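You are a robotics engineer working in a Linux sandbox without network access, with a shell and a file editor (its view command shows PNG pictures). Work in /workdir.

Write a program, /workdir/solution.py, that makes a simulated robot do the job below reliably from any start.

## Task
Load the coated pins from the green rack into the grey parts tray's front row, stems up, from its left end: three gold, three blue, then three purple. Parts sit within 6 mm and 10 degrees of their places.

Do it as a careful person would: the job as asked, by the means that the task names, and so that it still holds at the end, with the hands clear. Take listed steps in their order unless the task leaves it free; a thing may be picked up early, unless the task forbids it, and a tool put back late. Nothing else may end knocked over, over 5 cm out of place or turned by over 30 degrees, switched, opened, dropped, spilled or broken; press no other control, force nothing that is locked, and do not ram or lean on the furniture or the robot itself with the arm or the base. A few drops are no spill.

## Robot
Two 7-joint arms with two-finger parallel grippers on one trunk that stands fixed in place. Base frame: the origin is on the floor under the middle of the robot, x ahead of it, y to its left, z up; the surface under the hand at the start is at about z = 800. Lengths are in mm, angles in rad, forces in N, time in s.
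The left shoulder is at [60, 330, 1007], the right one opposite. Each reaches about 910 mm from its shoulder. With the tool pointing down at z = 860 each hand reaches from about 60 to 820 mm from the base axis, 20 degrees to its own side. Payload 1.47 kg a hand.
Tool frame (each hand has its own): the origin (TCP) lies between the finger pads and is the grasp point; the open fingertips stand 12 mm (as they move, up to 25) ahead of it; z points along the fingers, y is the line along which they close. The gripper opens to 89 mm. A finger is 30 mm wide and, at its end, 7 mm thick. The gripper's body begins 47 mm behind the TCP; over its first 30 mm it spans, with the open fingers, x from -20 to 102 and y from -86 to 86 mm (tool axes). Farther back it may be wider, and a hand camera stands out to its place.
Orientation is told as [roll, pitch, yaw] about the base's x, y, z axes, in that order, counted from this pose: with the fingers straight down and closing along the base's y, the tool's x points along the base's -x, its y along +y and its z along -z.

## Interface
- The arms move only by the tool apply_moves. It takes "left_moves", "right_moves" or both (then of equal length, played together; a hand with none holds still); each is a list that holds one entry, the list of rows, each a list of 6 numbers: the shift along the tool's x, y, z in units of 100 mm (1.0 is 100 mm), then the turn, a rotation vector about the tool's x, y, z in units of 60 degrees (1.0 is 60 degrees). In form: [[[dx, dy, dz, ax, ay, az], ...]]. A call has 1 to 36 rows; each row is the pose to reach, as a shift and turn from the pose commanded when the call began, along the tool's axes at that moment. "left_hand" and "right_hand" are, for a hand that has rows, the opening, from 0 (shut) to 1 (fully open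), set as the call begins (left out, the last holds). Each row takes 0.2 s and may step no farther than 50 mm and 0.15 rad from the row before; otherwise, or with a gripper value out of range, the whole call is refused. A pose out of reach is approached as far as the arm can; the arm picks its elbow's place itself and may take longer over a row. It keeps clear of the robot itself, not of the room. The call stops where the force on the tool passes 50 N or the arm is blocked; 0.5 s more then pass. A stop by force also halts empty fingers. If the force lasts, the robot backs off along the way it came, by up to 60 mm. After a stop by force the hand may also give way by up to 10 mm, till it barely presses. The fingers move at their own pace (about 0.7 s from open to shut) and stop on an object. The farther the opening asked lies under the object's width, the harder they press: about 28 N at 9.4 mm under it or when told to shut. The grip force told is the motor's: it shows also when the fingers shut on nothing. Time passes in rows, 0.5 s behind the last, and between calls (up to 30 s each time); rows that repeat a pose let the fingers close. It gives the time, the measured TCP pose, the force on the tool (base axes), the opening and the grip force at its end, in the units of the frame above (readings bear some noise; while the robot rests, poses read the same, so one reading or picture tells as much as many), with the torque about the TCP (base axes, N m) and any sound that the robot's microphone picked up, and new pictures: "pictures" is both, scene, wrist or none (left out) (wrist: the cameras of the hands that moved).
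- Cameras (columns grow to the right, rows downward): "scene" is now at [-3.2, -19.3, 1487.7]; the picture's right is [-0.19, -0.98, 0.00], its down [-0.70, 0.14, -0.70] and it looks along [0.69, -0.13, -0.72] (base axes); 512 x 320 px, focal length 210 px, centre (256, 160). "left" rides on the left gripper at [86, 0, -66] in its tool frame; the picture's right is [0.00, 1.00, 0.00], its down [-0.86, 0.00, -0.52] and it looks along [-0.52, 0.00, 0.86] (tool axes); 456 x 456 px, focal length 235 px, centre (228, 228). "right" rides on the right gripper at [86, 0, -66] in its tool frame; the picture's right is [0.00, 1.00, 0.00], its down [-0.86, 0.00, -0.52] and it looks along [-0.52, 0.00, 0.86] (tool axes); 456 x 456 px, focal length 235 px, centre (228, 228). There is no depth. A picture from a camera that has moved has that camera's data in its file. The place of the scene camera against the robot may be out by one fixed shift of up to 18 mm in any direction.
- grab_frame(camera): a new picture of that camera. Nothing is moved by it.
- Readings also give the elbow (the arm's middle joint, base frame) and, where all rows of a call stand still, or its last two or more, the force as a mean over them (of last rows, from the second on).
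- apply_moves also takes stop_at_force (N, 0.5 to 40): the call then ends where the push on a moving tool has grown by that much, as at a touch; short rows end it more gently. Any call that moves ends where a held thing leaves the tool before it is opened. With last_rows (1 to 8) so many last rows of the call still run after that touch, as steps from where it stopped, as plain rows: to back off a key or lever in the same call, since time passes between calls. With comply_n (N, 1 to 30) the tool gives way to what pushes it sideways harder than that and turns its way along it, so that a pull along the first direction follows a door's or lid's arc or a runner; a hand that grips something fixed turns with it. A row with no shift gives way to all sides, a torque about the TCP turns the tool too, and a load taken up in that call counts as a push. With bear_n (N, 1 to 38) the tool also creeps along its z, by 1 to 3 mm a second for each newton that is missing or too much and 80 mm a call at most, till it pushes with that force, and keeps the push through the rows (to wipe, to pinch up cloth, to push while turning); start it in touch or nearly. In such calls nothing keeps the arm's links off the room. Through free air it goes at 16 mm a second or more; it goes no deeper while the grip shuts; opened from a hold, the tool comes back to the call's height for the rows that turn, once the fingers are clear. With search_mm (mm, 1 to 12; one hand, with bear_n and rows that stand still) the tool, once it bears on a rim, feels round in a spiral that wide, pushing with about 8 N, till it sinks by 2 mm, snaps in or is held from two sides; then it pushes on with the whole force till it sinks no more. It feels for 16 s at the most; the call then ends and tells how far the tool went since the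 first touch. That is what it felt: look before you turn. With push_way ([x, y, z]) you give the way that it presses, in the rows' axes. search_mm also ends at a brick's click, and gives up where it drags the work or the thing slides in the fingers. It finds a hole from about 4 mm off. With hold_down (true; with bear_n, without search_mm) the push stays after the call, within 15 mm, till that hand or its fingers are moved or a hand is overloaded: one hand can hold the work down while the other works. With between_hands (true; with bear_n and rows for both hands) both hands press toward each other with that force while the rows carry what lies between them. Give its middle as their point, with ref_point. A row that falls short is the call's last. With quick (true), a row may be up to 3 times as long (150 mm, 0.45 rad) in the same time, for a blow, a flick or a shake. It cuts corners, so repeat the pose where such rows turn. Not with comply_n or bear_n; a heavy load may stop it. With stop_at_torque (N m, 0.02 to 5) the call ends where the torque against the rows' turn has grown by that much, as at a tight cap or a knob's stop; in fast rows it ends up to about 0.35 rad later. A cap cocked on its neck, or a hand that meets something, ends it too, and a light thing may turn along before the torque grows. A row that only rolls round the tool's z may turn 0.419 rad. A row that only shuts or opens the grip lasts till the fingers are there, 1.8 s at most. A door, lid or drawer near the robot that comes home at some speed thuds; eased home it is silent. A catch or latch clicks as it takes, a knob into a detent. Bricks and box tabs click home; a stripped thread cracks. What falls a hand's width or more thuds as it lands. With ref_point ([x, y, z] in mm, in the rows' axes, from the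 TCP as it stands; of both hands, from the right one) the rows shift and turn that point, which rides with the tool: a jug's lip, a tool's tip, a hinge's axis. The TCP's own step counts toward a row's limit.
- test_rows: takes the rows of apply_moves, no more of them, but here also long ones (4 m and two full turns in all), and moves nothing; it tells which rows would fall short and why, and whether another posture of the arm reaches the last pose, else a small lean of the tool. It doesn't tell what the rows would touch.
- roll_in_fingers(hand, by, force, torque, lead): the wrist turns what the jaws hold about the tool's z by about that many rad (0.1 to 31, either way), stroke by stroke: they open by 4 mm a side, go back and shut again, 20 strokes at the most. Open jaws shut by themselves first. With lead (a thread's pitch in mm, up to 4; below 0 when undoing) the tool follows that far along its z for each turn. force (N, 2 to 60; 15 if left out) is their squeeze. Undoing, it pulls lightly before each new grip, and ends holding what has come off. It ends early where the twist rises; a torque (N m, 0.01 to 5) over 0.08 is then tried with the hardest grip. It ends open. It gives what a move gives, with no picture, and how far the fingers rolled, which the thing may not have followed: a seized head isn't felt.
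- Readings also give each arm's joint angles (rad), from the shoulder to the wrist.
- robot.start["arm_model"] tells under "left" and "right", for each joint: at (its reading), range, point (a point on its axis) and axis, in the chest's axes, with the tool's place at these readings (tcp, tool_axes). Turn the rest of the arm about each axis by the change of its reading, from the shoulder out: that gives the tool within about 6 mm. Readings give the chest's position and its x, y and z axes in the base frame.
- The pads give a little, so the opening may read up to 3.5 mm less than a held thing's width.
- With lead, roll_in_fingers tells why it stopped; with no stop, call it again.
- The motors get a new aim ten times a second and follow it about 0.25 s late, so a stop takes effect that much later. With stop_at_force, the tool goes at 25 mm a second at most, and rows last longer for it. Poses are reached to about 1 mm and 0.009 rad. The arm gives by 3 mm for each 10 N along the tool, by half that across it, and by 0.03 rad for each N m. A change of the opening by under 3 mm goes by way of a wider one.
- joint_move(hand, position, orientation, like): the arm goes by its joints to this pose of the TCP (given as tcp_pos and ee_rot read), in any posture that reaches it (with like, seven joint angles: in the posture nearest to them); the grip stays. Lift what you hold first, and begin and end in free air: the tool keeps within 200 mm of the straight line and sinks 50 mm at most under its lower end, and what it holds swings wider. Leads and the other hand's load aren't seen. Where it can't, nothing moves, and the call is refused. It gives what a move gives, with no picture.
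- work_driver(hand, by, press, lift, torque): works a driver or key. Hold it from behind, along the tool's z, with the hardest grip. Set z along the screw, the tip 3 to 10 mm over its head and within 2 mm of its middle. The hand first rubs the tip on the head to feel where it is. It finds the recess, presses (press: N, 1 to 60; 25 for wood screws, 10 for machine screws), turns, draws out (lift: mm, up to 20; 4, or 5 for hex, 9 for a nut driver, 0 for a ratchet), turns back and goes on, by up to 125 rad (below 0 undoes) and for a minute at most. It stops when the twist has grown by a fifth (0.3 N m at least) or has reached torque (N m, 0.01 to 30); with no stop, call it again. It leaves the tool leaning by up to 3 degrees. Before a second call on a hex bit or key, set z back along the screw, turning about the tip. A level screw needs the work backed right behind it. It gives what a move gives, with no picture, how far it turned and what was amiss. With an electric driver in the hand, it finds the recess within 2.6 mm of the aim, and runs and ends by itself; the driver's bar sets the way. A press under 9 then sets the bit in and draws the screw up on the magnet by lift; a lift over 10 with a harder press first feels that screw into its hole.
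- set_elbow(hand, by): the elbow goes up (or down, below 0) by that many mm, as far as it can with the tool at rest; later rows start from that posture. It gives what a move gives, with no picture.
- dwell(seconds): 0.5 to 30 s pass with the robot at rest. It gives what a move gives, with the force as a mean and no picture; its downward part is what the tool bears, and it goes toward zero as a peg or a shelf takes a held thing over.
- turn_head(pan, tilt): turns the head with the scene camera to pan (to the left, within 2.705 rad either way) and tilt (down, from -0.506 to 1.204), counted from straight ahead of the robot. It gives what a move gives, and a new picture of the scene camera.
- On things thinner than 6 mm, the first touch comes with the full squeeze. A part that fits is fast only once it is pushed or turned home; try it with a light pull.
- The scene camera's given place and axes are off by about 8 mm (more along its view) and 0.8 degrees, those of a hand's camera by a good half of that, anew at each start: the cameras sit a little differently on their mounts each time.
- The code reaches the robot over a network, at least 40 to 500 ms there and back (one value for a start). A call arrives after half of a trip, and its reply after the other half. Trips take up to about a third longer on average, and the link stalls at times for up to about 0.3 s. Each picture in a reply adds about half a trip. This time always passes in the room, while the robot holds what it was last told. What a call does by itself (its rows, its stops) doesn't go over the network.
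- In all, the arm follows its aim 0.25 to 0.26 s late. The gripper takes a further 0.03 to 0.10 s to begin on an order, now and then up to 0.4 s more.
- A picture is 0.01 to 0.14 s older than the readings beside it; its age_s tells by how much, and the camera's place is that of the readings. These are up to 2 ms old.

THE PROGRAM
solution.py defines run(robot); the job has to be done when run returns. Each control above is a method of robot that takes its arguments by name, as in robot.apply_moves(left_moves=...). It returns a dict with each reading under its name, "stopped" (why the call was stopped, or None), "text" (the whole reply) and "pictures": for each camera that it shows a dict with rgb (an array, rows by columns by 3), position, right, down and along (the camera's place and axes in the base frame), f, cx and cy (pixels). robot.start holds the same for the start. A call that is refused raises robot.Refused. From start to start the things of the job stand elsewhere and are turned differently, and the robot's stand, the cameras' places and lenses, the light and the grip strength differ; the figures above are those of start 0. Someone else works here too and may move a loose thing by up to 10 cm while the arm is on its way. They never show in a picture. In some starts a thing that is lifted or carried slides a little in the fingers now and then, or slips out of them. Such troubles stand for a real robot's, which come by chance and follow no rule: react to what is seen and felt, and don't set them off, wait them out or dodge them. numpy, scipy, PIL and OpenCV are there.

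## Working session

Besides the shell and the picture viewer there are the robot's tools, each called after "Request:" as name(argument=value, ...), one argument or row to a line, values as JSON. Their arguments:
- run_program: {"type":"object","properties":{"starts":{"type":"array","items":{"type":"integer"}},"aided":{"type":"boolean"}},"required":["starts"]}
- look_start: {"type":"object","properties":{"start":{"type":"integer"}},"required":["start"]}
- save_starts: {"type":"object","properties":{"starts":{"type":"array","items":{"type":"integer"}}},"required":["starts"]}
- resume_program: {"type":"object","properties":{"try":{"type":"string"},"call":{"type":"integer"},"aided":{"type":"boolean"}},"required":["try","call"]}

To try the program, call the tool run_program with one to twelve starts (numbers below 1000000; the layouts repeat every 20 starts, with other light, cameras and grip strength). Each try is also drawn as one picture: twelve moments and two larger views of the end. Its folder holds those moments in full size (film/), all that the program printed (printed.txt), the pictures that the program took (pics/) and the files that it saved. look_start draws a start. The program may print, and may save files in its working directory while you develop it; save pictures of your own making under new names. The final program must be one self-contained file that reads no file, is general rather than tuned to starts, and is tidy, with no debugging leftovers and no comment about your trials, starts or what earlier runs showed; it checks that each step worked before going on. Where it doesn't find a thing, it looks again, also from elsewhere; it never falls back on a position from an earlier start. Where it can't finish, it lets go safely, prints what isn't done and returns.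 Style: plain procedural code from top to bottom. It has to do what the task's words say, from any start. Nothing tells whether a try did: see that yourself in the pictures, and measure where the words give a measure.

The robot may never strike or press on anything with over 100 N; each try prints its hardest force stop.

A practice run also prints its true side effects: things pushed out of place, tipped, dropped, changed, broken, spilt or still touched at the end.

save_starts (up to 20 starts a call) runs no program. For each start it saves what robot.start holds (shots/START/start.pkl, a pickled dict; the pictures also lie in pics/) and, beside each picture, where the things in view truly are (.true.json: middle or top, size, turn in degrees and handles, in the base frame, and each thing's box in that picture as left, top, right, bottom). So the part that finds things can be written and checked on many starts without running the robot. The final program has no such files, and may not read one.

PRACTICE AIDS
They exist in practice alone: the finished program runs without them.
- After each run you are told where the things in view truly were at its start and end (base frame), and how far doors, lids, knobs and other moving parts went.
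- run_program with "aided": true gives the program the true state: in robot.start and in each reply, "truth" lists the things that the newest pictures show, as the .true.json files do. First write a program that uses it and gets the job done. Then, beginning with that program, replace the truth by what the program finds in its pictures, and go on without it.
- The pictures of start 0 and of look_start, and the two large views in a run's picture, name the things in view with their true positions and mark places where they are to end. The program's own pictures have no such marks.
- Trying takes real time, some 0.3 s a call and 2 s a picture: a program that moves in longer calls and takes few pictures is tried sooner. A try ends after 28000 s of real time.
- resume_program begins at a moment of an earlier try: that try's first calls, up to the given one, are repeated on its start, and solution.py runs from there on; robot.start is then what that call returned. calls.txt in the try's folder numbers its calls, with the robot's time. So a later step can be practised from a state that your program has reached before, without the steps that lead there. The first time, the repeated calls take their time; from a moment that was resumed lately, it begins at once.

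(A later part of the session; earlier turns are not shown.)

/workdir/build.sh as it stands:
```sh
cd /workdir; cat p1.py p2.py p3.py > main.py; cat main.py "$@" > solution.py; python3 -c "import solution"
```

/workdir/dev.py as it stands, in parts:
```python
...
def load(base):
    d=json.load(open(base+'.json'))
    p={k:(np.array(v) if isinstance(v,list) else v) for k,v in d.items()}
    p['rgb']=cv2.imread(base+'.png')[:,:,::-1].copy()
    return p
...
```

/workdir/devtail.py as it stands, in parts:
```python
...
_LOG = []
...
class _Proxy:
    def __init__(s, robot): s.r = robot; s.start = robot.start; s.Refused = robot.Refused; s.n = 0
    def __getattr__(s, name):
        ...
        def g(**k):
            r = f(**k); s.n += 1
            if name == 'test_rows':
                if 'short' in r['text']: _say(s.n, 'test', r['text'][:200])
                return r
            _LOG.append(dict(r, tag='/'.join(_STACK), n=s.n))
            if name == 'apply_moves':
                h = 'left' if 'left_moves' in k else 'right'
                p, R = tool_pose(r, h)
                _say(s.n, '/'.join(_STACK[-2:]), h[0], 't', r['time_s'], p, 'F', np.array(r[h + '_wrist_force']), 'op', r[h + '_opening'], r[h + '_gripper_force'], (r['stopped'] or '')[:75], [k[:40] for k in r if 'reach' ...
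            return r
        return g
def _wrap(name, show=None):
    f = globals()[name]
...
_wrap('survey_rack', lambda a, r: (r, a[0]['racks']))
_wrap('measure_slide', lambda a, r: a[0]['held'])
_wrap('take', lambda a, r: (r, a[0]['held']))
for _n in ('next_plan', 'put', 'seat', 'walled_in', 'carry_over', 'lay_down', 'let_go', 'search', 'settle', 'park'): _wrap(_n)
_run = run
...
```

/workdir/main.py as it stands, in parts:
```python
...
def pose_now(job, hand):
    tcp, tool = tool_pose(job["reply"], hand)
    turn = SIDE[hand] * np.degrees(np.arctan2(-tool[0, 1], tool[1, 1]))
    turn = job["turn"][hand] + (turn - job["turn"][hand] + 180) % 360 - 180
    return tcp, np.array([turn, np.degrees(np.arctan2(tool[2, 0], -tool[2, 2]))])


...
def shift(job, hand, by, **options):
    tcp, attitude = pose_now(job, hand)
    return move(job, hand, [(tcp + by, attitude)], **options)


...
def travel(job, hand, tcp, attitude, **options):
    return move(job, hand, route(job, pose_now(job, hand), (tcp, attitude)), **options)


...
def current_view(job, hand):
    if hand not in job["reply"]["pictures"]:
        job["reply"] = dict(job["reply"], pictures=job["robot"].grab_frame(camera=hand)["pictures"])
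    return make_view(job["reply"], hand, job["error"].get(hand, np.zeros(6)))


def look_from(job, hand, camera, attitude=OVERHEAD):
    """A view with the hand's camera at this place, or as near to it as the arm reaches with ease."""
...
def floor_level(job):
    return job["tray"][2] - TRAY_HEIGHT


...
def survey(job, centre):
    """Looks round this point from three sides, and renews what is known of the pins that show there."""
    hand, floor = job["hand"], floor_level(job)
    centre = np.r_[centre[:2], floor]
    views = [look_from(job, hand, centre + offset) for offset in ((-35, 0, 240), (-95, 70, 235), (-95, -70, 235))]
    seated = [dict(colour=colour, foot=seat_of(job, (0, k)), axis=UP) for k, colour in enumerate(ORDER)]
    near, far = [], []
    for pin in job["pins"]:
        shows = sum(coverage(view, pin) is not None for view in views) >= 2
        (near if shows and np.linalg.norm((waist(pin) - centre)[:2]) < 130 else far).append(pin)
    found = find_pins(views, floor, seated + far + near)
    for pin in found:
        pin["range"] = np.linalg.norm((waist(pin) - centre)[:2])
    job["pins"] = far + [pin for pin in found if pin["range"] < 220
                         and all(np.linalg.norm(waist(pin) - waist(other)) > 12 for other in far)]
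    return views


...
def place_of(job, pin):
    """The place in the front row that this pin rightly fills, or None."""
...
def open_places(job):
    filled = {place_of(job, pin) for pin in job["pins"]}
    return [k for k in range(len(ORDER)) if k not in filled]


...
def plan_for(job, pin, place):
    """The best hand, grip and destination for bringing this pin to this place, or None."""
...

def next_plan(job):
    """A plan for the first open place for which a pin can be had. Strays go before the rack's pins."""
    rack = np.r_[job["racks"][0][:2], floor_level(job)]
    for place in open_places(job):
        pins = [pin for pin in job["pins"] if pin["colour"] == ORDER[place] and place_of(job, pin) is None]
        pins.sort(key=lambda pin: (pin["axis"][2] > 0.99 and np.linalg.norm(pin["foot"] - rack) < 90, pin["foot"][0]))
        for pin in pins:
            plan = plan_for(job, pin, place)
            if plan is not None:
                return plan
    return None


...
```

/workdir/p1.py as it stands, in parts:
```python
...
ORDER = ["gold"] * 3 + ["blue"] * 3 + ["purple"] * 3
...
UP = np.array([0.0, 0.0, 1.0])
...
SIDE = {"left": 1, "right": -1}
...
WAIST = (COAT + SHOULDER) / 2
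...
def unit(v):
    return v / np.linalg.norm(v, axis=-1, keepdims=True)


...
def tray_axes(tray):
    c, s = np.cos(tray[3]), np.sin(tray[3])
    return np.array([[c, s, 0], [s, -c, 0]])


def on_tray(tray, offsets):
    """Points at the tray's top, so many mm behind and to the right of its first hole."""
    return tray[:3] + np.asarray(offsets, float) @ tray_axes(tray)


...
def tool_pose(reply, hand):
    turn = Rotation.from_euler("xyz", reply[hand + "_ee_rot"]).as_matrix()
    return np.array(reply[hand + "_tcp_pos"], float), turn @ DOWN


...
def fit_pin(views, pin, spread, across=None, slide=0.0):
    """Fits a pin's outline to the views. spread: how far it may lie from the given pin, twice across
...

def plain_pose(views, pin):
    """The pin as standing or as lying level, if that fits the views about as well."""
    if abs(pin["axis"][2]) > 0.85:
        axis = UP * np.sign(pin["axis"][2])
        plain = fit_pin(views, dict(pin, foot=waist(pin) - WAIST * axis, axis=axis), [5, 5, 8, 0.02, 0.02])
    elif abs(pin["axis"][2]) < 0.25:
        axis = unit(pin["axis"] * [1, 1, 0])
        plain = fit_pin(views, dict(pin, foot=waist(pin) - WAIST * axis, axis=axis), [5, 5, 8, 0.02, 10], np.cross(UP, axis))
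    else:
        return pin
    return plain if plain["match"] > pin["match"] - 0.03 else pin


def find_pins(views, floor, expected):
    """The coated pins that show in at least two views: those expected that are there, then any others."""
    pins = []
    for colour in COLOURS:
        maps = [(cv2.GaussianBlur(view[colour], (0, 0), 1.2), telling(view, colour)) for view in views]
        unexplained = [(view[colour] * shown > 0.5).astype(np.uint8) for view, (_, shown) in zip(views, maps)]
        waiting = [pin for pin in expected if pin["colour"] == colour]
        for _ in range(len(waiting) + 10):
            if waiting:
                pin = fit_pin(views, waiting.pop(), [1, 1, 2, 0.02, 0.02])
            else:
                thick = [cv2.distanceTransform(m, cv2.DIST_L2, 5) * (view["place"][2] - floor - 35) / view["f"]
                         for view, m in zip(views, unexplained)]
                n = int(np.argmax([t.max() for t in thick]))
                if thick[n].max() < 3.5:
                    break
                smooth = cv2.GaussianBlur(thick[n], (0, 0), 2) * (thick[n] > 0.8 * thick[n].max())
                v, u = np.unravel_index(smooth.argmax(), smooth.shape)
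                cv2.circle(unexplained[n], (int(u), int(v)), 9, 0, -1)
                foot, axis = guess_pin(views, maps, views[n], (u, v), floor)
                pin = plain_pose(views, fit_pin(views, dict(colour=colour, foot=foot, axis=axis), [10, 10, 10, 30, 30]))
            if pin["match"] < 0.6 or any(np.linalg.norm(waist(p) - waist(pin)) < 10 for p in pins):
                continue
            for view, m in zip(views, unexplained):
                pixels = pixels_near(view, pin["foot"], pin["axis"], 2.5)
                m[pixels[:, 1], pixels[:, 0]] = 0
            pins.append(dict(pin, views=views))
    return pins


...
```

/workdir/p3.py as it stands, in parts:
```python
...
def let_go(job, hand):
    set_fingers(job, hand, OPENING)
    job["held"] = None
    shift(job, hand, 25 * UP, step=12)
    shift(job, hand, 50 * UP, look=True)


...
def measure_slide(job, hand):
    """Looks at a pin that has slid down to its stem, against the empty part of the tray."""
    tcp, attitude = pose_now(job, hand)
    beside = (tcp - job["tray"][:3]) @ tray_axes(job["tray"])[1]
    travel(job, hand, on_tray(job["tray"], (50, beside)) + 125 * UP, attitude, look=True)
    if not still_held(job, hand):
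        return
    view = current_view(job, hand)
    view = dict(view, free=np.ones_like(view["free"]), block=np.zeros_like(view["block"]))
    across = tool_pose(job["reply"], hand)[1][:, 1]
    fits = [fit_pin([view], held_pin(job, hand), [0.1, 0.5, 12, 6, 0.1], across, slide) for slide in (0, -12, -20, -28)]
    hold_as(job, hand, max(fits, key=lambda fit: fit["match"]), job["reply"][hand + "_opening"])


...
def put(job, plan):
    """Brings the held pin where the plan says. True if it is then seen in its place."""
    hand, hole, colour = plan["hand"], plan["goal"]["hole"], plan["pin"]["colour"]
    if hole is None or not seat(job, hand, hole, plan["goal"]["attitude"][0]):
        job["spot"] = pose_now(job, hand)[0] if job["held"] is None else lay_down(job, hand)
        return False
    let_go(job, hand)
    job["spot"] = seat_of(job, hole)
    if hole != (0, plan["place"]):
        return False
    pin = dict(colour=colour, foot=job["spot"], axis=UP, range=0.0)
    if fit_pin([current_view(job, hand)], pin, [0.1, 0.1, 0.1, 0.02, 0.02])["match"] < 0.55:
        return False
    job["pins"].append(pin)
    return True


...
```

```bash
cd /workdir && for s in 0 1 2 3; do echo == $s; grep -E "< (survey|next_plan|walled|seat F|put F|take \(F|calibrate|locate|search|lay|measure)" runs/009_start$s/out.txt | cut -c1-420; done
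```

```text
== 0
  < locate_tray (True [537.0, -140.2, 850.1] 1.12) cpu 0.7
  < calibrate (True [529.6, -142.5, 840.6] {right=[2.1, 2.6, 7.6, 2.8, 11.8, -0.7]}) cpu 1.9
  < survey g[678.9, 20.9, 842.0]0.90 g[610.7, 20.9, 841.7]0.89 g[542.6, 20.8, 840.9]0.89 b[644.8, 20.9, 841.5]0.93 b[576.6, 20.7, 841.7]0.93 b[543.0, -13.1, 844.4][0.0, -0.0, -100.0]0.85 p[644.8, -13.2, 841.3]0.78 p[610.9, -13.3, 841.4]0.77 p[576.9, -13.4, 841.2]0.73 cpu 11.6
  < survey_rack (True ((611.18 3.89 36.0 86.0 1.57) (613.18 118.89 63.0 38.0 1.57))) cpu 11.8
  < next_plan {cost=4.58 hand=right place=0 foot=[4.0, 0.0, 44.0] tcp=[540.6, 24.3, 852.4] attitude=(240 0) goal={cost=0.0 hole=(0 0) tcp=[529.6, -146.5, 867.6] attitude=(90 0.0)}} cpu 1.3
  < next_plan {cost=1.4 hand=right place=1 foot=[4.0, 0.0, 44.0] tcp=[606.7, 20.9, 853.2] attitude=(180 0) goal={cost=0.0 hole=(0 1) tcp=[530.0, -166.8, 867.6] attitude=(90 -0.0)}} cpu 1.0
  < next_plan {cost=7.63 hand=right place=2 foot=[-0.5, 0.0, 46.2] tcp=[673.0, 20.9, 855.4] attitude=(180 8) goal={cost=0.55 hole=(0 2) tcp=[530.4, -189.0, 869.5] attitude=(90 8.0)}} cpu 1.1
  < walled_in False cpu 0.0
  < next_plan {cost=1.4 hand=right place=3 foot=[4.0, 0.0, 44.0] tcp=[572.6, 20.7, 853.2] attitude=(180 0) goal={cost=0.0 hole=(0 3) tcp=[530.8, -207.4, 867.6] attitude=(90 0.0)}} cpu 29.0
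  < next_plan {cost=3.8 hand=right place=4 foot=[-0.5, 0.0, 46.2] tcp=[638.9, 20.9, 854.8] attitude=(180 8) goal={cost=0.55 hole=(0 4) tcp=[531.2, -229.7, 869.5] attitude=(90 8.0)}} cpu 29.5
  < next_plan {cost=1.0 hand=right place=6 foot=[0.0, 0.0, 44.0] tcp=[576.9, -13.4, 852.7] attitude=(180 0) goal={cost=0.0 hole=(0 6) tcp=[532.1, -264.4, 867.6] attitude=(90 -0.0)}} cpu 30.2
  < next_plan {cost=1.4 hand=right place=7 foot=[4.0, 0.0, 44.0] tcp=[606.9, -13.3, 852.9] attitude=(180 0) goal={cost=0.0 hole=(0 7) tcp=[532.5, -288.7, 867.6] attitude=(90 -0.0)}} cpu 28.2
  < next_plan {cost=1.61 hand=right place=8 foot=[6.0, 0.0, 44.0] tcp=[638.8, -13.2, 852.8] attitude=(180 0) goal={cost=0.0 hole=(0 8) tcp=[532.9, -311.0, 867.6] attitude=(90 -0.0)}} cpu 27.9
  < next_plan None cpu 23.9
  < locate_tray (True [529.4, -142.4, 840.6] 1.25) cpu 0.6
  < survey g[529.4, -142.4, 856.1]0.00 g[529.8, -162.7, 856.1]0.00 g[530.3, -183.0, 856.1]0.00 b[530.7, -203.3, 856.1]0.00 b[531.1, -223.6, 856.1]0.00 p[532.0, -264.2, 856.1]0.00 p[532.5, -284.6, 856.1]0.00 p[532.9, -304.9, 856.1]0.00 b[543.0, -13.6, 840.6]0.91 cpu 5.5
  < survey_rack (True ((610.76 3.61 34.0 86.0 1.57) (613.76 118.61 63.0 39.0 1.57))) cpu 5.7
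  < survey g[529.4, -142.4, 856.1]0.00 g[529.8, -162.7, 856.1]0.00 b[543.0, -13.6, 840.6]0.91 g[527.1, -183.3, 861.3]0.75 b[528.7, -223.2, 858.4]0.84 b[529.8, -202.5, 856.2]0.85 p[531.8, -303.6, 856.1]0.89 p[531.0, -283.8, 856.9]0.89 p[531.2, -262.9, 856.5]0.86 cpu 6.0
  < survey b[543.0, -13.6, 840.6]0.91 g[529.8, -182.1, 856.4]0.87 g[529.1, -161.7, 857.0]0.88 g[528.4, -142.5, 856.7]0.83 b[529.8, -202.3, 856.9]0.92 b[530.2, -222.9, 857.2]0.93 p[531.4, -263.0, 857.5]0.89 p[531.2, -283.7, 857.7]0.87 p[532.6, -304.0, 855.6]0.89 cpu 6.8
  < search None cpu 12.7
  < next_plan {cost=6.93 hand=right place=5 foot=[0.0, 0.0, 44.0] tcp=[543.0, -13.6, 852.1] attitude=(180 0) goal={cost=5.93 hole=(0 5) tcp=[531.6, -243.9, 867.6] attitude=(90 -0.0)}} cpu 1.3
  < locate_tray (True [529.5, -142.6, 840.6] 1.24) cpu 0.6
  < survey g[529.2, -142.5, 855.9]0.69 g[528.5, -161.5, 857.8]0.79 g[529.5, -182.0, 856.8]0.82 b[530.6, -243.4, 857.3]0.92 b[530.2, -222.9, 856.7]0.91 b[529.7, -202.4, 857.2]0.89 p[532.1, -303.6, 856.8]0.87 p[531.4, -283.9, 856.9]0.88 p[531.2, -263.5, 857.5]0.89 cpu 6.4
== 1
  < locate_tray (True [534.4, 11.2, 826.4] 1.05) cpu 0.7
  < calibrate (True [530.7, 7.8, 839.6] {left=[1.5, 1.6, -13.9, -6.9, 5.2, -2.5]}) cpu 1.9
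  < survey g[612.1, 171.1, 840.4]0.91 g[680.4, 171.2, 839.8]0.91 g[544.1, 170.8, 840.0]0.88 b[646.2, 171.0, 840.0]0.96 b[578.0, 170.8, 840.8]0.95 b[544.3, 137.0, 840.3]0.93 p[646.4, 137.0, 839.9]0.80 p[578.4, 136.7, 839.9]0.77 p[612.4, 136.8, 840.1]0.79 cpu 9.7
  < survey_rack (True ((611.99 153.95 34.0 85.0 1.57) (614.99 268.95 63.0 38.0 1.57))) cpu 9.9
  < next_plan {cost=1.3 hand=left place=0 foot=[-2.0, 0.0, 44.0] tcp=[546.1, 170.8, 851.5] attitude=(180 0) goal={cost=0.0 hole=(0 0) tcp=[530.7, 5.8, 866.6] attitude=(90 0.0)}} cpu 0.7
  < put False cpu 0.3
  < locate_tray (True [530.5, 7.6, 839.6] 1.29) cpu 0.5
  < survey g[530.4, 2.0, 849.2]0.80 g[612.0, 171.1, 840.8]0.90 g[680.2, 171.2, 840.1]0.91 b[646.1, 171.1, 840.3]0.95 b[577.9, 170.7, 841.3]0.95 b[544.4, 137.0, 840.6]0.93 p[646.4, 137.1, 840.3]0.80 p[612.4, 136.9, 840.5]0.79 p[578.3, 136.8, 840.3]0.75 cpu 8.5
  < survey_rack (True ((612.58 153.38 86.0 35.0 0.0) (614.58 269.38 63.0 38.0 1.57))) cpu 8.7
  < survey g[612.0, 171.1, 840.8]0.90 g[680.2, 171.2, 840.1]0.91 b[646.1, 171.1, 840.3]0.95 b[577.9, 170.7, 841.3]0.95 p[646.4, 137.1, 840.3]0.80 p[612.4, 136.9, 840.5]0.79 p[578.3, 136.8, 840.3]0.75 g[530.9, 7.9, 855.8]0.89 b[543.4, 136.7, 841.1]0.94 cpu 13.3
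  < survey g[680.2, 171.2, 840.1]0.91 g[531.2, 8.0, 856.8]0.91 g[612.1, 171.3, 840.6]0.94 b[544.3, 137.2, 840.5]0.96 b[578.0, 171.1, 840.9]0.96 b[646.0, 171.4, 840.6]0.89 p[578.4, 137.2, 840.2]0.82 p[612.4, 137.3, 840.7]0.84 p[646.9, 137.2, 840.9]0.79 cpu 7.3
  < search None cpu 20.6
  < next_plan {cost=1.3 hand=left place=1 foot=[-3.0, 0.0, 44.0] tcp=[615.1, 171.3, 852.1] attitude=(180 0) goal={cost=0.0 hole=(0 1) tcp=[531.0, -15.7, 866.6] attitude=(90 -0.0)}} cpu 0.9
  < next_plan {cost=1.31 hand=left place=2 foot=[-3.0, 0.0, 44.0] tcp=[683.2, 171.2, 851.6] attitude=(180 0) goal={cost=0.01 hole=(0 2) tcp=[531.4, -36.0, 866.6] attitude=(90 -0.0)}} cpu 0.9
  < next_plan {cost=1.31 hand=left place=3 foot=[-3.0, 0.0, 44.0] tcp=[547.3, 137.2, 852.0] attitude=(180 0) goal={cost=0.01 hole=(0 3) tcp=[531.9, -56.3, 866.6] attitude=(90 0.0)}} cpu 1.0
  < next_plan {cost=1.31 hand=left place=4 foot=[-3.0, 0.0, 44.0] tcp=[581.0, 171.1, 852.4] attitude=(180 0) goal={cost=0.01 hole=(0 4) tcp=[532.4, -76.6, 866.6] attitude=(90 0.0)}} cpu 0.9
  < put False cpu 0.3
  < locate_tray (True [530.6, 7.8, 839.6] 1.27) cpu 0.6
  < survey g[530.6, 7.8, 855.1]0.91 g[531.0, -12.5, 855.1]0.00 g[531.5, -32.8, 855.1]0.00 b[531.9, -53.1, 855.1]0.00 b[646.1, 171.2, 840.1]0.96 p[647.0, 137.0, 839.9][-4.6, 0.9, 99.9]0.82 p[612.4, 137.0, 840.0]0.78 p[578.3, 136.9, 839.8]0.75 cpu 9.9
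  < survey_rack (True ((611.43 153.48 35.0 85.0 1.57) (614.43 269.48 63.0 38.0 1.57))) cpu 10.1
  < survey b[646.1, 171.2, 840.1]0.96 p[647.0, 137.0, 839.9][-4.6, 0.9, 99.9]0.82 p[612.4, 137.0, 840.0]0.78 p[578.3, 136.9, 839.8]0.75 g[531.2, -32.4, 855.4]0.85 g[531.5, -11.6, 855.3]0.80 g[530.9, 8.2, 854.7]0.68 b[532.3, -52.9, 855.4]0.90 b[533.4, -72.3, 855.5]0.91 cpu 15.2
  < search None cpu 15.2
  < next_plan {cost=1.27 hand=left place=5 foot=[-2.0, 0.0, 44.0] tcp=[648.1, 171.2, 851.6] attitude=(180 0) goal={cost=0.0 hole=(0 5) tcp=[532.8, -95.8, 866.6] attitude=(90 0.0)}} cpu 0.8
  < put False cpu 0.3
  < locate_tray (True [530.5, 7.9, 839.6] 1.28) cpu 0.6
  < survey g[531.5, -32.8, 855.1]0.85 g[531.0, -12.4, 855.1]0.80 g[530.5, 7.9, 855.1]0.68 b[531.9, -53.1, 855.1]0.90 b[532.4, -73.4, 855.1]0.91 p[646.4, 137.1, 840.0]0.80 p[578.3, 136.8, 839.8]0.74 p[612.4, 136.9, 840.1]0.78 cpu 9.8
  < survey_rack (True ((611.33 153.71 35.0 85.0 1.57) (614.33 269.71 63.0 38.0 1.57))) cpu 10.0
  < survey p[646.4, 137.1, 840.0]0.80 p[578.3, 136.8, 839.8]0.74 p[612.4, 136.9, 840.1]0.78 g[531.5, 8.2, 853.5]0.72 g[530.7, -12.0, 856.4]0.76 g[530.6, -32.5, 855.9]0.80 b[532.9, -72.3, 855.4]0.92 b[531.9, -52.8, 855.6]0.91 b[533.5, -92.8, 855.6]0.90 cpu 9.9
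  < search None cpu 9.9
  < next_plan {cost=1.2 hand=left place=6 foot=[-2.0, 0.0, 44.0] tcp=[580.3, 136.8, 851.3] attitude=(180 0) goal={cost=0.0 hole=(0 6) tcp=[533.3, -116.0, 866.6] attitude=(90 -0.0)}} cpu 0.8
  < put False cpu 0.3
  < locate_tray (True [530.7, 7.8, 839.6] 1.28) cpu 0.5
  < survey g[530.7, 7.8, 855.1]0.72 g[531.2, -12.5, 855.1]0.76 g[531.6, -32.8, 855.1]0.80 b[532.5, -73.4, 855.1]0.92 b[532.1, -53.1, 855.1]0.91 b[533.0, -93.7, 855.1]0.90 p[646.3, 137.1, 840.3]0.79 p[612.4, 137.0, 840.4]0.77 cpu 9.1
  < survey_rack (True ((611.88 154.09 34.0 85.0 1.57) (614.88 269.09 63.0 38.0 1.57))) cpu 9.3
  < survey p[646.3, 137.1, 840.3]0.79 p[612.4, 137.0, 840.4]0.77 g[529.8, -32.9, 857.5]0.75 g[530.3, -12.5, 857.3]0.81 g[531.5, 8.3, 853.0]0.85 b[533.0, -92.9, 856.0]0.92 b[531.4, -53.0, 856.3]0.89 b[532.4, -72.3, 856.3]0.90 p[532.4, -113.2, 856.2]0.89 cpu 7.2
  < search None cpu 7.2
  < next_plan {cost=2.83 hand=left place=7 foot=[-3.0, 0.0, 44.0] tcp=[615.4, 137.0, 851.9] attitude=(180 0) goal={cost=1.53 hole=(0 7) tcp=[533.9, -137.4, 866.6] attitude=(90 -0.0)}} cpu 1.1
  < put False cpu 0.3
  < locate_tray (True [530.3, 7.6, 839.6] 1.3) cpu 0.5
  < survey g[531.3, -33.0, 855.1]0.75 g[530.8, -12.7, 855.1]0.81 g[530.3, 7.6, 855.1]0.85 b[532.6, -94.0, 855.1]0.92 b[531.7, -53.3, 855.1]0.89 b[532.2, -73.7, 855.1]0.90 p[533.1, -114.3, 855.1]0.89 p[646.2, 137.1, 840.3]0.79 cpu 6.8
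  < survey_rack (True ((612.32 153.35 35.0 86.0 1.57) (614.32 269.35 63.0 38.0 1.57))) cpu 7.0
  < survey g[530.3, 7.6, 855.1]0.85 p[646.2, 137.1, 840.3]0.79 g[530.5, -12.6, 858.0]0.80 g[529.3, -33.3, 858.9]0.79 b[532.4, -72.4, 856.3]0.87 b[531.7, -53.1, 855.5]0.84 b[533.0, -92.8, 855.9]0.92 p[532.4, -113.4, 855.8]0.89 p[534.3, -133.5, 856.0]0.90 cpu 5.1
  < search None cpu 5.1
  < next_plan {cost=7.75 hand=left place=8 foot=[-1.0, 0.0, 44.0] tcp=[647.2, 137.1, 851.8] attitude=(180 0) goal={cost=6.65 hole=(0 8) tcp=[534.0, -155.9, 866.6] attitude=(90 -0.0)}} cpu 1.2
  < put False cpu 0.3
  < locate_tray (True [530.5, 7.9, 839.6] 1.29) cpu 0.5
  < survey g[530.5, 7.9, 855.1]0.85 g[530.9, -12.4, 855.1]0.80 g[531.4, -32.7, 855.1]0.79 b[532.3, -73.3, 855.1]0.87 b[531.9, -53.0, 855.1]0.84 b[532.8, -93.6, 855.1]0.92 p[533.2, -114.0, 855.1]0.89 p[533.7, -134.3, 855.1]0.90 cpu 7.8
  < survey_rack (True ((611.6 153.75 34.0 85.0 1.57) (614.6 269.75 64.0 38.0 1.57))) cpu 8.0
  < survey g[530.5, 7.9, 855.1]0.85 g[530.9, -12.4, 855.1]0.80 g[528.7, -33.9, 860.9]0.76 b[532.6, -93.1, 856.4]0.89 b[531.8, -53.3, 855.2]0.84 b[531.9, -72.9, 856.9]0.82 p[534.0, -133.8, 855.8]0.89 p[532.0, -113.4, 856.3]0.91 p[534.5, -153.4, 856.3]0.90 cpu 5.7
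  < survey g[531.0, -32.7, 856.8]0.89 g[531.6, -12.1, 856.1]0.87 g[530.5, 7.8, 855.7]0.85 b[532.9, -72.4, 856.8]0.91 b[531.9, -52.8, 856.5]0.92 b[533.3, -92.9, 856.7]0.93 p[535.4, -153.5, 854.8]0.81 p[532.1, -113.1, 857.6]0.87 p[534.0, -133.3, 856.7]0.85 cpu 5.7
  < search None cpu 11.4
  < locate_tray (True [530.5, 7.7, 839.6] 1.31) cpu 0.6
  < survey g[530.6, 7.8, 855.2]0.68 g[531.3, -11.9, 855.7]0.80 g[531.0, -32.6, 855.9]0.86 b[533.4, -92.9, 856.0]0.92 b[532.1, -53.1, 855.8]0.91 b[533.1, -72.4, 856.0]0.93 p[534.3, -133.7, 856.4]0.89 p[532.5, -113.4, 856.3]0.91 p[535.0, -153.3, 855.6]0.87 cpu 5.0
== 2
  < locate_tray (True [576.9, -89.0, 842.2] 1.41) cpu 0.6
  < calibrate (True [579.4, -91.3, 841.6] {right=[-3.8, 6.5, -2.0, -6.9, 5.0, -5.2]}) cpu 1.9
  < survey g[660.4, 72.0, 842.1]0.91 g[592.3, 71.6, 842.2]0.89 g[728.6, 72.0, 842.1]0.92 b[694.6, 72.0, 841.8]0.95 b[626.3, 71.7, 842.4]0.94 b[592.7, 37.9, 842.1]0.94 p[694.6, 38.0, 841.9]0.82 p[660.7, 37.8, 842.1]0.81 p[626.7, 37.7, 842.0]0.78 cpu 10.8
  < survey_rack (True ((660.02 53.46 35.0 85.0 1.57) (663.02 170.46 64.0 38.0 1.57))) cpu 11.0
  < next_plan {cost=2.78 hand=right place=0 foot=[6.0, 0.0, 44.0] tcp=[586.3, 71.6, 853.7] attitude=(180 0) goal={cost=0.0 hole=(0 0) tcp=[579.4, -97.3, 868.6] attitude=(90 0.0)}} cpu 0.6
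  < walled_in False cpu 0.0
  < next_plan {cost=7.48 hand=right place=1 foot=[-5.1, 0.0, 47.3] tcp=[653.1, 72.0, 856.7] attitude=(180 15) goal={cost=2.38 hole=(0 1) tcp=[579.8, -118.9, 871.7] attitude=(90 15.0)}} cpu 1.2
  < next_plan {cost=10.47 hand=right place=2 foot=[-12.6, 0.0, 48.4] tcp=[715.4, 72.0, 857.8] attitude=(180 30) goal={cost=0.0 hole=(0 2) tcp=[580.3, -145.2, 872.9] attitude=(90 30.0)}} cpu 2.1
  < next_plan {cost=1.4 hand=right place=3 foot=[4.0, 0.0, 44.0] tcp=[588.7, 37.9, 853.6] attitude=(180 0) goal={cost=0.0 hole=(0 3) tcp=[580.7, -156.2, 868.6] attitude=(90 0.0)}} cpu 0.9
  < next_plan {cost=3.82 hand=right place=4 foot=[-0.5, 0.0, 46.2] tcp=[620.4, 71.7, 855.8] attitude=(180 8) goal={cost=0.57 hole=(0 4) tcp=[581.1, -178.4, 870.5] attitude=(90 8.0)}} cpu 1.1
  < next_plan {cost=8.56 hand=right place=5 foot=[-8.5, 0.0, 48.2] tcp=[684.4, 72.0, 857.2] attitude=(180 22) goal={cost=1.46 hole=(0 5) tcp=[581.6, -203.0, 872.5] attitude=(90 22.0)}} cpu 1.5
  < next_plan {cost=4.71 hand=right place=6 foot=[6.0, 0.0, 44.0] tcp=[620.7, 37.7, 853.5] attitude=(180 0) goal={cost=0.0 hole=(0 6) tcp=[582.0, -219.2, 868.6] attitude=(90 -0.0)}} cpu 0.9
  < walled_in False cpu 0.0
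  < next_plan {cost=5.94 hand=right place=7 foot=[-0.5, 0.0, 46.2] tcp=[654.8, 37.8, 855.5] attitude=(180 8) goal={cost=0.57 hole=(0 7) tcp=[582.4, -239.4, 870.5] attitude=(90 8.0)}} cpu 1.0
  < next_plan {cost=11.12 hand=right place=8 foot=[-6.1, 0.0, 47.1] tcp=[688.3, 38.0, 856.5] attitude=(180 15) goal={cost=3.88 hole=(0 8) tcp=[582.8, -260.1, 871.7] attitude=(90 15.0)}} cpu 1.2
  < locate_tray (True [579.2, -91.1, 841.6] 1.24) cpu 0.6
  < survey g[579.2, -130.4, 857.7]0.88 g[578.4, -110.1, 857.5]0.84 g[578.4, -90.0, 857.1]0.71 b[580.5, -191.4, 857.7]0.94 b[580.9, -171.1, 857.4]0.93 b[579.9, -150.9, 857.3]0.92 p[581.8, -252.2, 857.6]0.88 p[581.4, -232.1, 857.8]0.91 p[581.7, -211.8, 857.8]0.92 cpu 6.4
== 3
  < locate_tray (True [578.6, 13.1, 845.4] 0.38) cpu 0.7
  < calibrate (True [580.1, 8.4, 840.0] {left=[3.4, -1.6, 7.6, 3.3, 7.5, -9.7]}) cpu 1.7
  < survey g[661.4, 171.4, 840.6]0.91 g[729.6, 171.4, 840.5]0.93 g[593.2, 171.4, 840.2]0.89 b[695.5, 171.4, 840.3]0.96 b[627.3, 171.3, 840.9]0.95 b[593.4, 137.5, 839.9]0.92 p[695.5, 137.3, 840.3]0.83 p[661.5, 137.2, 840.4]0.82 p[627.4, 137.2, 840.3]0.80 cpu 11.1
  < survey_rack (True ((661.94 155.6 35.0 85.0 1.57) (664.94 269.6 63.0 38.0 1.57))) cpu 11.3
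  < next_plan {cost=1.08 hand=left place=0 foot=[-0.0, 0.0, 44.0] tcp=[593.2, 171.4, 851.7] attitude=(180 0) goal={cost=0.0 hole=(0 0) tcp=[580.1, 8.4, 867.0] attitude=(90 0.0)}} cpu 0.6
  < next_plan {cost=1.3 hand=left place=1 foot=[-3.0, 0.0, 44.0] tcp=[664.4, 171.4, 852.1] attitude=(180 0) goal={cost=0.0 hole=(0 1) tcp=[580.4, -14.9, 867.0] attitude=(90 -0.0)}} cpu 0.8
  < next_plan {cost=2.65 hand=left place=2 foot=[-9.4, 0.0, 45.0] tcp=[732.7, 171.4, 853.9] attitude=(180 8) goal={cost=0.0 hole=(0 2) tcp=[580.8, -35.3, 868.9] attitude=(90 8.0)}} cpu 1.0
  < put False cpu 0.4
  < locate_tray (True [580.2, 8.6, 840.0] 1.03) cpu 0.6
  < survey g[580.2, 8.6, 855.5]0.00 g[580.5, -11.8, 855.5]0.00 g[580.8, -27.8, 857.2]0.75 b[695.4, 171.4, 840.5]0.96 b[627.3, 171.2, 841.1]0.96 b[593.5, 137.3, 840.0]0.93 p[695.6, 137.3, 840.2]0.83 p[661.6, 137.1, 840.4]0.82 p[627.5, 137.1, 840.3]0.80 cpu 8.5
  < survey_rack (True ((661.88 153.7 35.0 85.0 1.57) (664.88 269.7 63.0 38.0 1.57))) cpu 8.7
  < survey b[695.4, 171.4, 840.5]0.96 b[627.3, 171.2, 841.1]0.96 b[593.5, 137.3, 840.0]0.93 p[695.6, 137.3, 840.2]0.83 p[661.6, 137.1, 840.4]0.82 p[627.5, 137.1, 840.3]0.80 g[581.4, -32.6, 855.6]0.89 g[580.1, -12.5, 856.0]0.88 g[579.5, 8.3, 855.8]0.78 cpu 10.0
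  < search None cpu 10.0
  < next_plan {cost=1.4 hand=left place=3 foot=[-4.0, 0.0, 44.0] tcp=[597.5, 137.3, 851.5] attitude=(180 0) goal={cost=0.0 hole=(0 3) tcp=[581.3, -56.4, 867.0] attitude=(90 -0.0)}} cpu 1.0
  < next_plan {cost=1.52 hand=left place=4 foot=[-3.0, 0.0, 44.0] tcp=[630.3, 171.2, 852.6] attitude=(180 0) goal={cost=0.22 hole=(0 4) tcp=[581.6, -75.7, 867.0] attitude=(90 0.0)}} cpu 1.1
  < next_plan {cost=5.19 hand=left place=5 foot=[-3.0, 0.0, 44.0] tcp=[698.4, 171.4, 852.0] attitude=(180 0) goal={cost=3.89 hole=(0 5) tcp=[582.0, -96.0, 867.0] attitude=(90 0.0)}} cpu 1.1
  < next_plan {cost=3.35 hand=left place=6 foot=[-9.4, 0.0, 45.0] tcp=[630.6, 137.1, 853.6] attitude=(180 8) goal={cost=0.7 hole=(0 6) tcp=[582.4, -116.4, 868.9] attitude=(90 8.0)}} cpu 2.4
  < put False cpu 0.3
  < locate_tray (True [580.4, 8.6, 840.0] 1.05) cpu 0.5
  < survey g[581.2, -32.1, 855.5]0.89 g[580.8, -11.7, 855.5]0.88 g[580.4, 8.6, 855.5]0.78 b[581.5, -52.4, 855.5]0.00 b[581.9, -72.7, 855.5]0.00 b[582.3, -93.0, 855.5]0.00 p[695.7, 137.3, 840.0]0.83 p[661.7, 137.1, 840.1]0.81 cpu 9.6
  < survey_rack (True ((661.29 154.31 35.0 86.0 1.57) (664.29 270.31 63.0 39.0 1.57))) cpu 9.8
  < survey p[695.7, 137.3, 840.0]0.83 p[661.7, 137.1, 840.1]0.81 g[580.2, 8.8, 854.1]0.88 g[579.4, -12.4, 856.9]0.82 g[579.9, -32.7, 858.3]0.78 b[581.3, -93.4, 856.1]0.93 b[581.0, -73.1, 856.1]0.91 b[580.5, -52.6, 855.8]0.87 p[581.9, -113.7, 855.6]0.91 cpu 7.1
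  < search None cpu 7.1
  < next_plan {cost=5.96 hand=left place=7 foot=[-13.8, 0.0, 45.0] tcp=[663.3, 137.1, 854.7] attitude=(180 15) goal={cost=2.16 hole=(0 7) tcp=[583.0, -135.3, 870.1] attitude=(90 15.0)}} cpu 2.9
  < next_plan {cost=6.26 hand=left place=8 foot=[-13.8, 0.0, 45.0] tcp=[697.4, 137.3, 854.6] attitude=(180 15) goal={cost=2.46 hole=(0 8) tcp=[583.4, -155.6, 870.1] attitude=(90 15.0)}} cpu 4.9
  < locate_tray (True [580.3, 8.6, 840.0] 1.05) cpu 0.5
  < survey g[581.2, -32.6, 856.1]0.84 g[580.0, -12.3, 856.2]0.78 g[579.9, 8.2, 855.6]0.71 b[580.5, -52.8, 856.1]0.91 b[581.3, -73.2, 855.7]0.93 b[581.2, -93.5, 856.2]0.94 p[582.5, -154.5, 855.9]0.91 p[583.2, -134.2, 855.6]0.91 p[581.6, -113.9, 856.3]0.91 cpu 5.4
```

```bash
cd /workdir && cat mont.py && cat > t_put.py <<'E'
import pickle,sys,numpy as np,cv2
from main import *
from mont import mont
ims=[]
for run in sys.argv[1:]:
    L=pickle.load(open(run+'/log.pkl','rb'))
    for r in L[1:]:
        if r['tag'].endswith('let_go') and r['pictures']:
            h=list(r['pictures'])[0]
            im=r['pictures'][h]['rgb'][120:340,118:338].copy()
            ims.append(im)
rows=[np.hstack(ims[i:i+9]) for i in range(0,len(ims)-8,9)]
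cv2.imwrite('m.png',np.vstack(rows)[...,::-1])
E
python3 t_put.py runs/009_start0 runs/009_start1 runs/009_start3
```

```text
import sys,numpy as np,cv2
def mont(files,out,cols=3,scale=1.0):
    ims=[cv2.imread(f) if isinstance(f,str) else f for f in files]
    ims=[cv2.resize(i,None,fx=scale,fy=scale,interpolation=cv2.INTER_CUBIC) for i in ims]
    h=max(i.shape[0] for i in ims); w=max(i.shape[1] for i in ims)
    rows=(len(ims)+cols-1)//cols
    M=np.zeros((rows*h,cols*w,3),np.uint8)
    for k,i in enumerate(ims):
        M[k//cols*h:k//cols*h+i.shape[0],k%cols*w:k%cols*w+i.shape[1]]=i
        if isinstance(files[k],str): cv2.putText(M,files[k].split('/')[-1],(k%cols*w+4,k//cols*h+14),0,0.45,(0,255,255),1)
    cv2.imwrite(out,M)
if __name__=='__main__':
    mont(sys.argv[4:],sys.argv[1],int(sys.argv[2]),float(sys.argv[3]))
```

View /workdir/m.png

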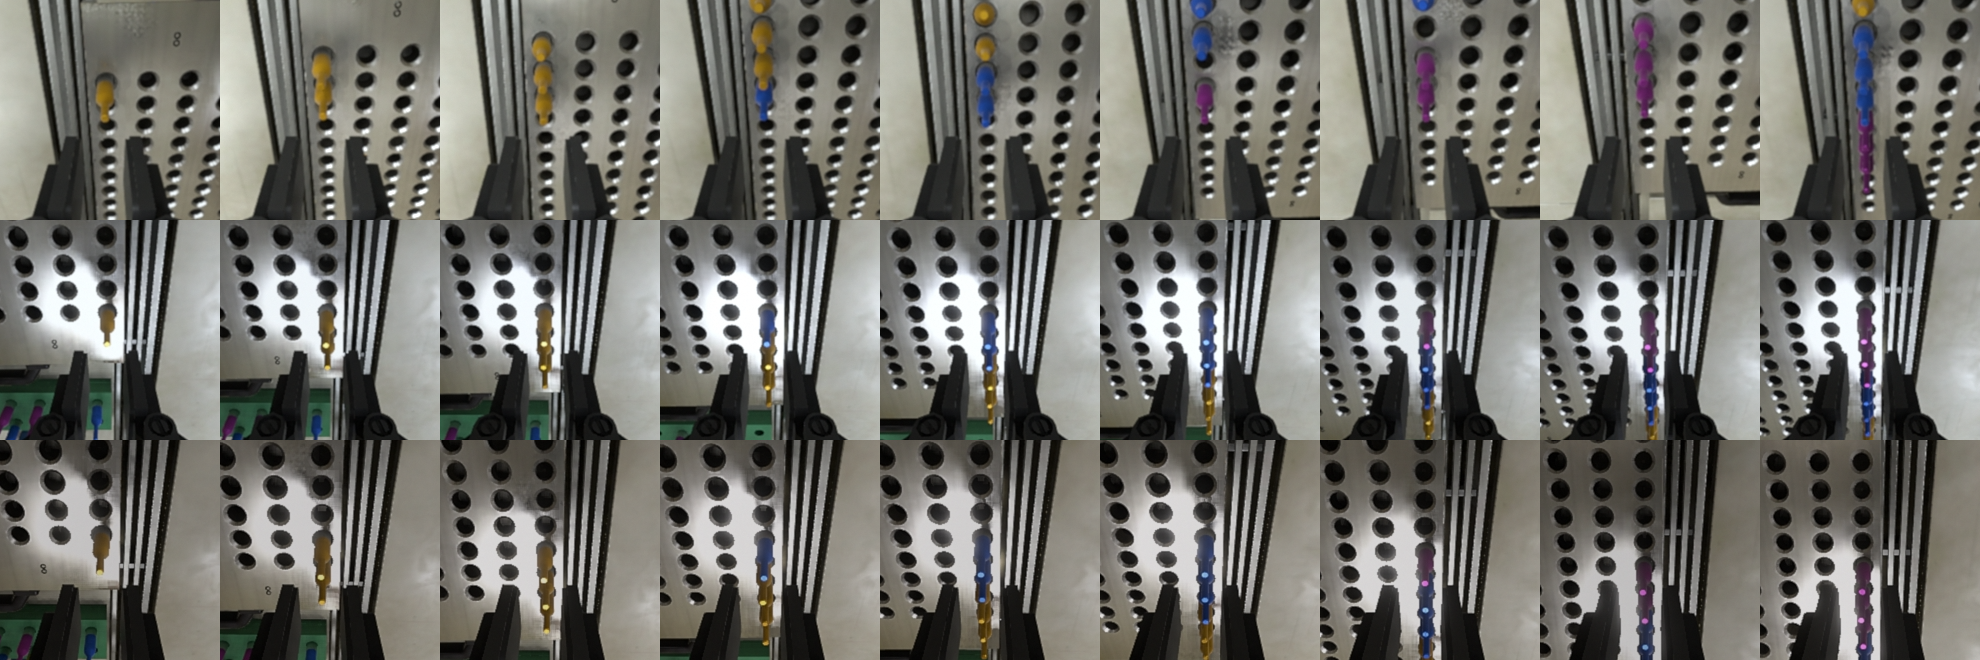

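```bash
cd /workdir && cp main.py main_v1.py && python3 - <<'E'
import re
p1=open('p1.py').read(); p2=open('p2.py').read(); p3=open('p3.py').read()
old=p1[p1.index('def plain_pose'):p1.index('def find_pins')]
new='''def plain_pose(views, pin):
    """The pin as standing or as lying level, either way round, if that fits the views about as well."""
    middle = pin["foot"] + (WAIST + 6) * pin["axis"]
    choices = [dict(pin, match=pin["match"] - 0.04)]
    if abs(pin["axis"][2]) > 0.8:
        choices.append(fit_pin(views, dict(pin, foot=middle - (WAIST + 6) * UP, axis=UP), [5, 5, 8, 0.02, 0.02]))
    elif abs(pin["axis"][2]) < 0.25:
        for axis in np.outer((1, -1), unit(pin["axis"] * [1, 1, 0])):
            choices.append(fit_pin(views, dict(pin, foot=middle - (WAIST + 6) * axis, axis=axis), [5, 5, 8, 0.02, 10], np.cross(UP, axis)))
    return max(choices, key=lambda choice: choice["match"])


'''
p1=p1.replace(old,new)
p1=p1.replace('''    """The coated pins that show in at least two views: those expected that are there, then any others."""''',
'''    """The coated pins that show in at least two views: those expected that are there, then any others.
    expected: pairs of a pin and how far it may lie from there."""''')
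p1=p1.replace('''waiting = [pin for pin in expected if pin["colour"] == colour]''','''waiting = [(pin, play) for pin, play in expected if pin["colour"] == colour]''')
p1=p1.replace('''                pin = fit_pin(views, waiting.pop(), [1, 1, 2, 0.02, 0.02])
''','''                pin, play = waiting.pop(0)
                pin = fit_pin(views, pin, [play, play, 2 * play, 0.02, 0.02])
''')
p2=p2.replace('''    found = find_pins(views, floor, seated + far + near)
''','''    seated = [pin for pin in seated if np.linalg.norm((pin["foot"] - centre)[:2]) < 130]
    found = find_pins(views, floor, [(pin, 0.05) for pin in seated + far] + [(pin, 1.0) for pin in near])
''')
old=p2[p2.index('def next_plan'):]
new='''def next_plan(job):
    """A plan for the first open place, or None. Stray pins go before those in the rack."""
    rack, place = np.r_[job["racks"][0][:2], floor_level(job)], open_places(job)[0]
    pins = [pin for pin in job["pins"] if pin["colour"] == ORDER[place] and place_of(job, pin) is None]
    pins.sort(key=lambda pin: (pin["axis"][2] > 0.99 and np.linalg.norm(pin["foot"] - rack) < 90, pin["foot"][0]))
    for pin in pins:
        plan = plan_for(job, pin, place)
        if plan is not None:
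            return plan
    return None
'''
p2=p2.replace(old,new)
p3=p3.replace('''    shift(job, hand, 25 * UP, step=12)
    shift(job, hand, 50 * UP, look=True)
''','''    shift(job, hand, 50 * UP, step=12)
''')
p3=p3.replace('''    pin = dict(colour=colour, foot=job["spot"], axis=UP, range=0.0)
    if fit_pin([current_view(job, hand)], pin, [0.1, 0.1, 0.1, 0.02, 0.02])["match"] < 0.55:
        return False
    job["pins"].append(pin)
    return True
''','''    view = look_from(job, hand, job["spot"] + [-80, 0, 210])
    pin = fit_pin([view], dict(colour=colour, foot=job["spot"], axis=UP, range=0.0), [0.05, 0.05, 0.1, 0.02, 0.02])
    if pin["match"] < 0.6:
        return False
    job["pins"].append(pin)
    return True
''')
p3=p3.replace('''    tcp, attitude = pose_now(job, hand)
    beside = (tcp - job["tray"][:3]) @ tray_axes(job["tray"])[1]
    travel(job, hand, on_tray(job["tray"], (50, beside)) + 125 * UP, attitude, look=True)
''','''    travel(job, hand, on_tray(job["tray"], (45, 50)) + 125 * UP, (180, pose_now(job, hand)[1][1]), look=True)
''')
open('p1.py','w').write(p1); open('p2.py','w').write(p2); open('p3.py','w').write(p3)
d=open('devtail.py').read()
d=d.replace("s.Refused = robot.Refused; s.n = 0","s.Refused = robot.Refused; s.n = 0; s.cmd = {h: tool_pose(robot.start, h) for h in SIDE}")
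d=d.replace("""                p, R = tool_pose(r, h)
""","""                p, R = tool_pose(r, h)
                row = np.array(k[h + '_moves'][0][-1]); c, C = s.cmd[h]
                s.cmd[h] = (p, R) if r['stopped'] else (c + C @ row[:3] * 100, C @ Rotation.from_rotvec(row[3:] * np.pi / 3).as_matrix())
                _LOG[-1]['cmd'] = s.cmd[h]; _LOG[-1]['args'] = k
""")
d=d.replace("_wrap('measure_slide'","_wrap('put', lambda a, r: (r, a[0]['pins'][-1].get('match', 0) if a[0]['pins'] else 0))\n_wrap('measure_slide'").replace("('next_plan', 'put', ","('next_plan', ")
open('devtail.py','w').write(d)
E
sh build.sh devtail.py
```

```text
(no output)
```

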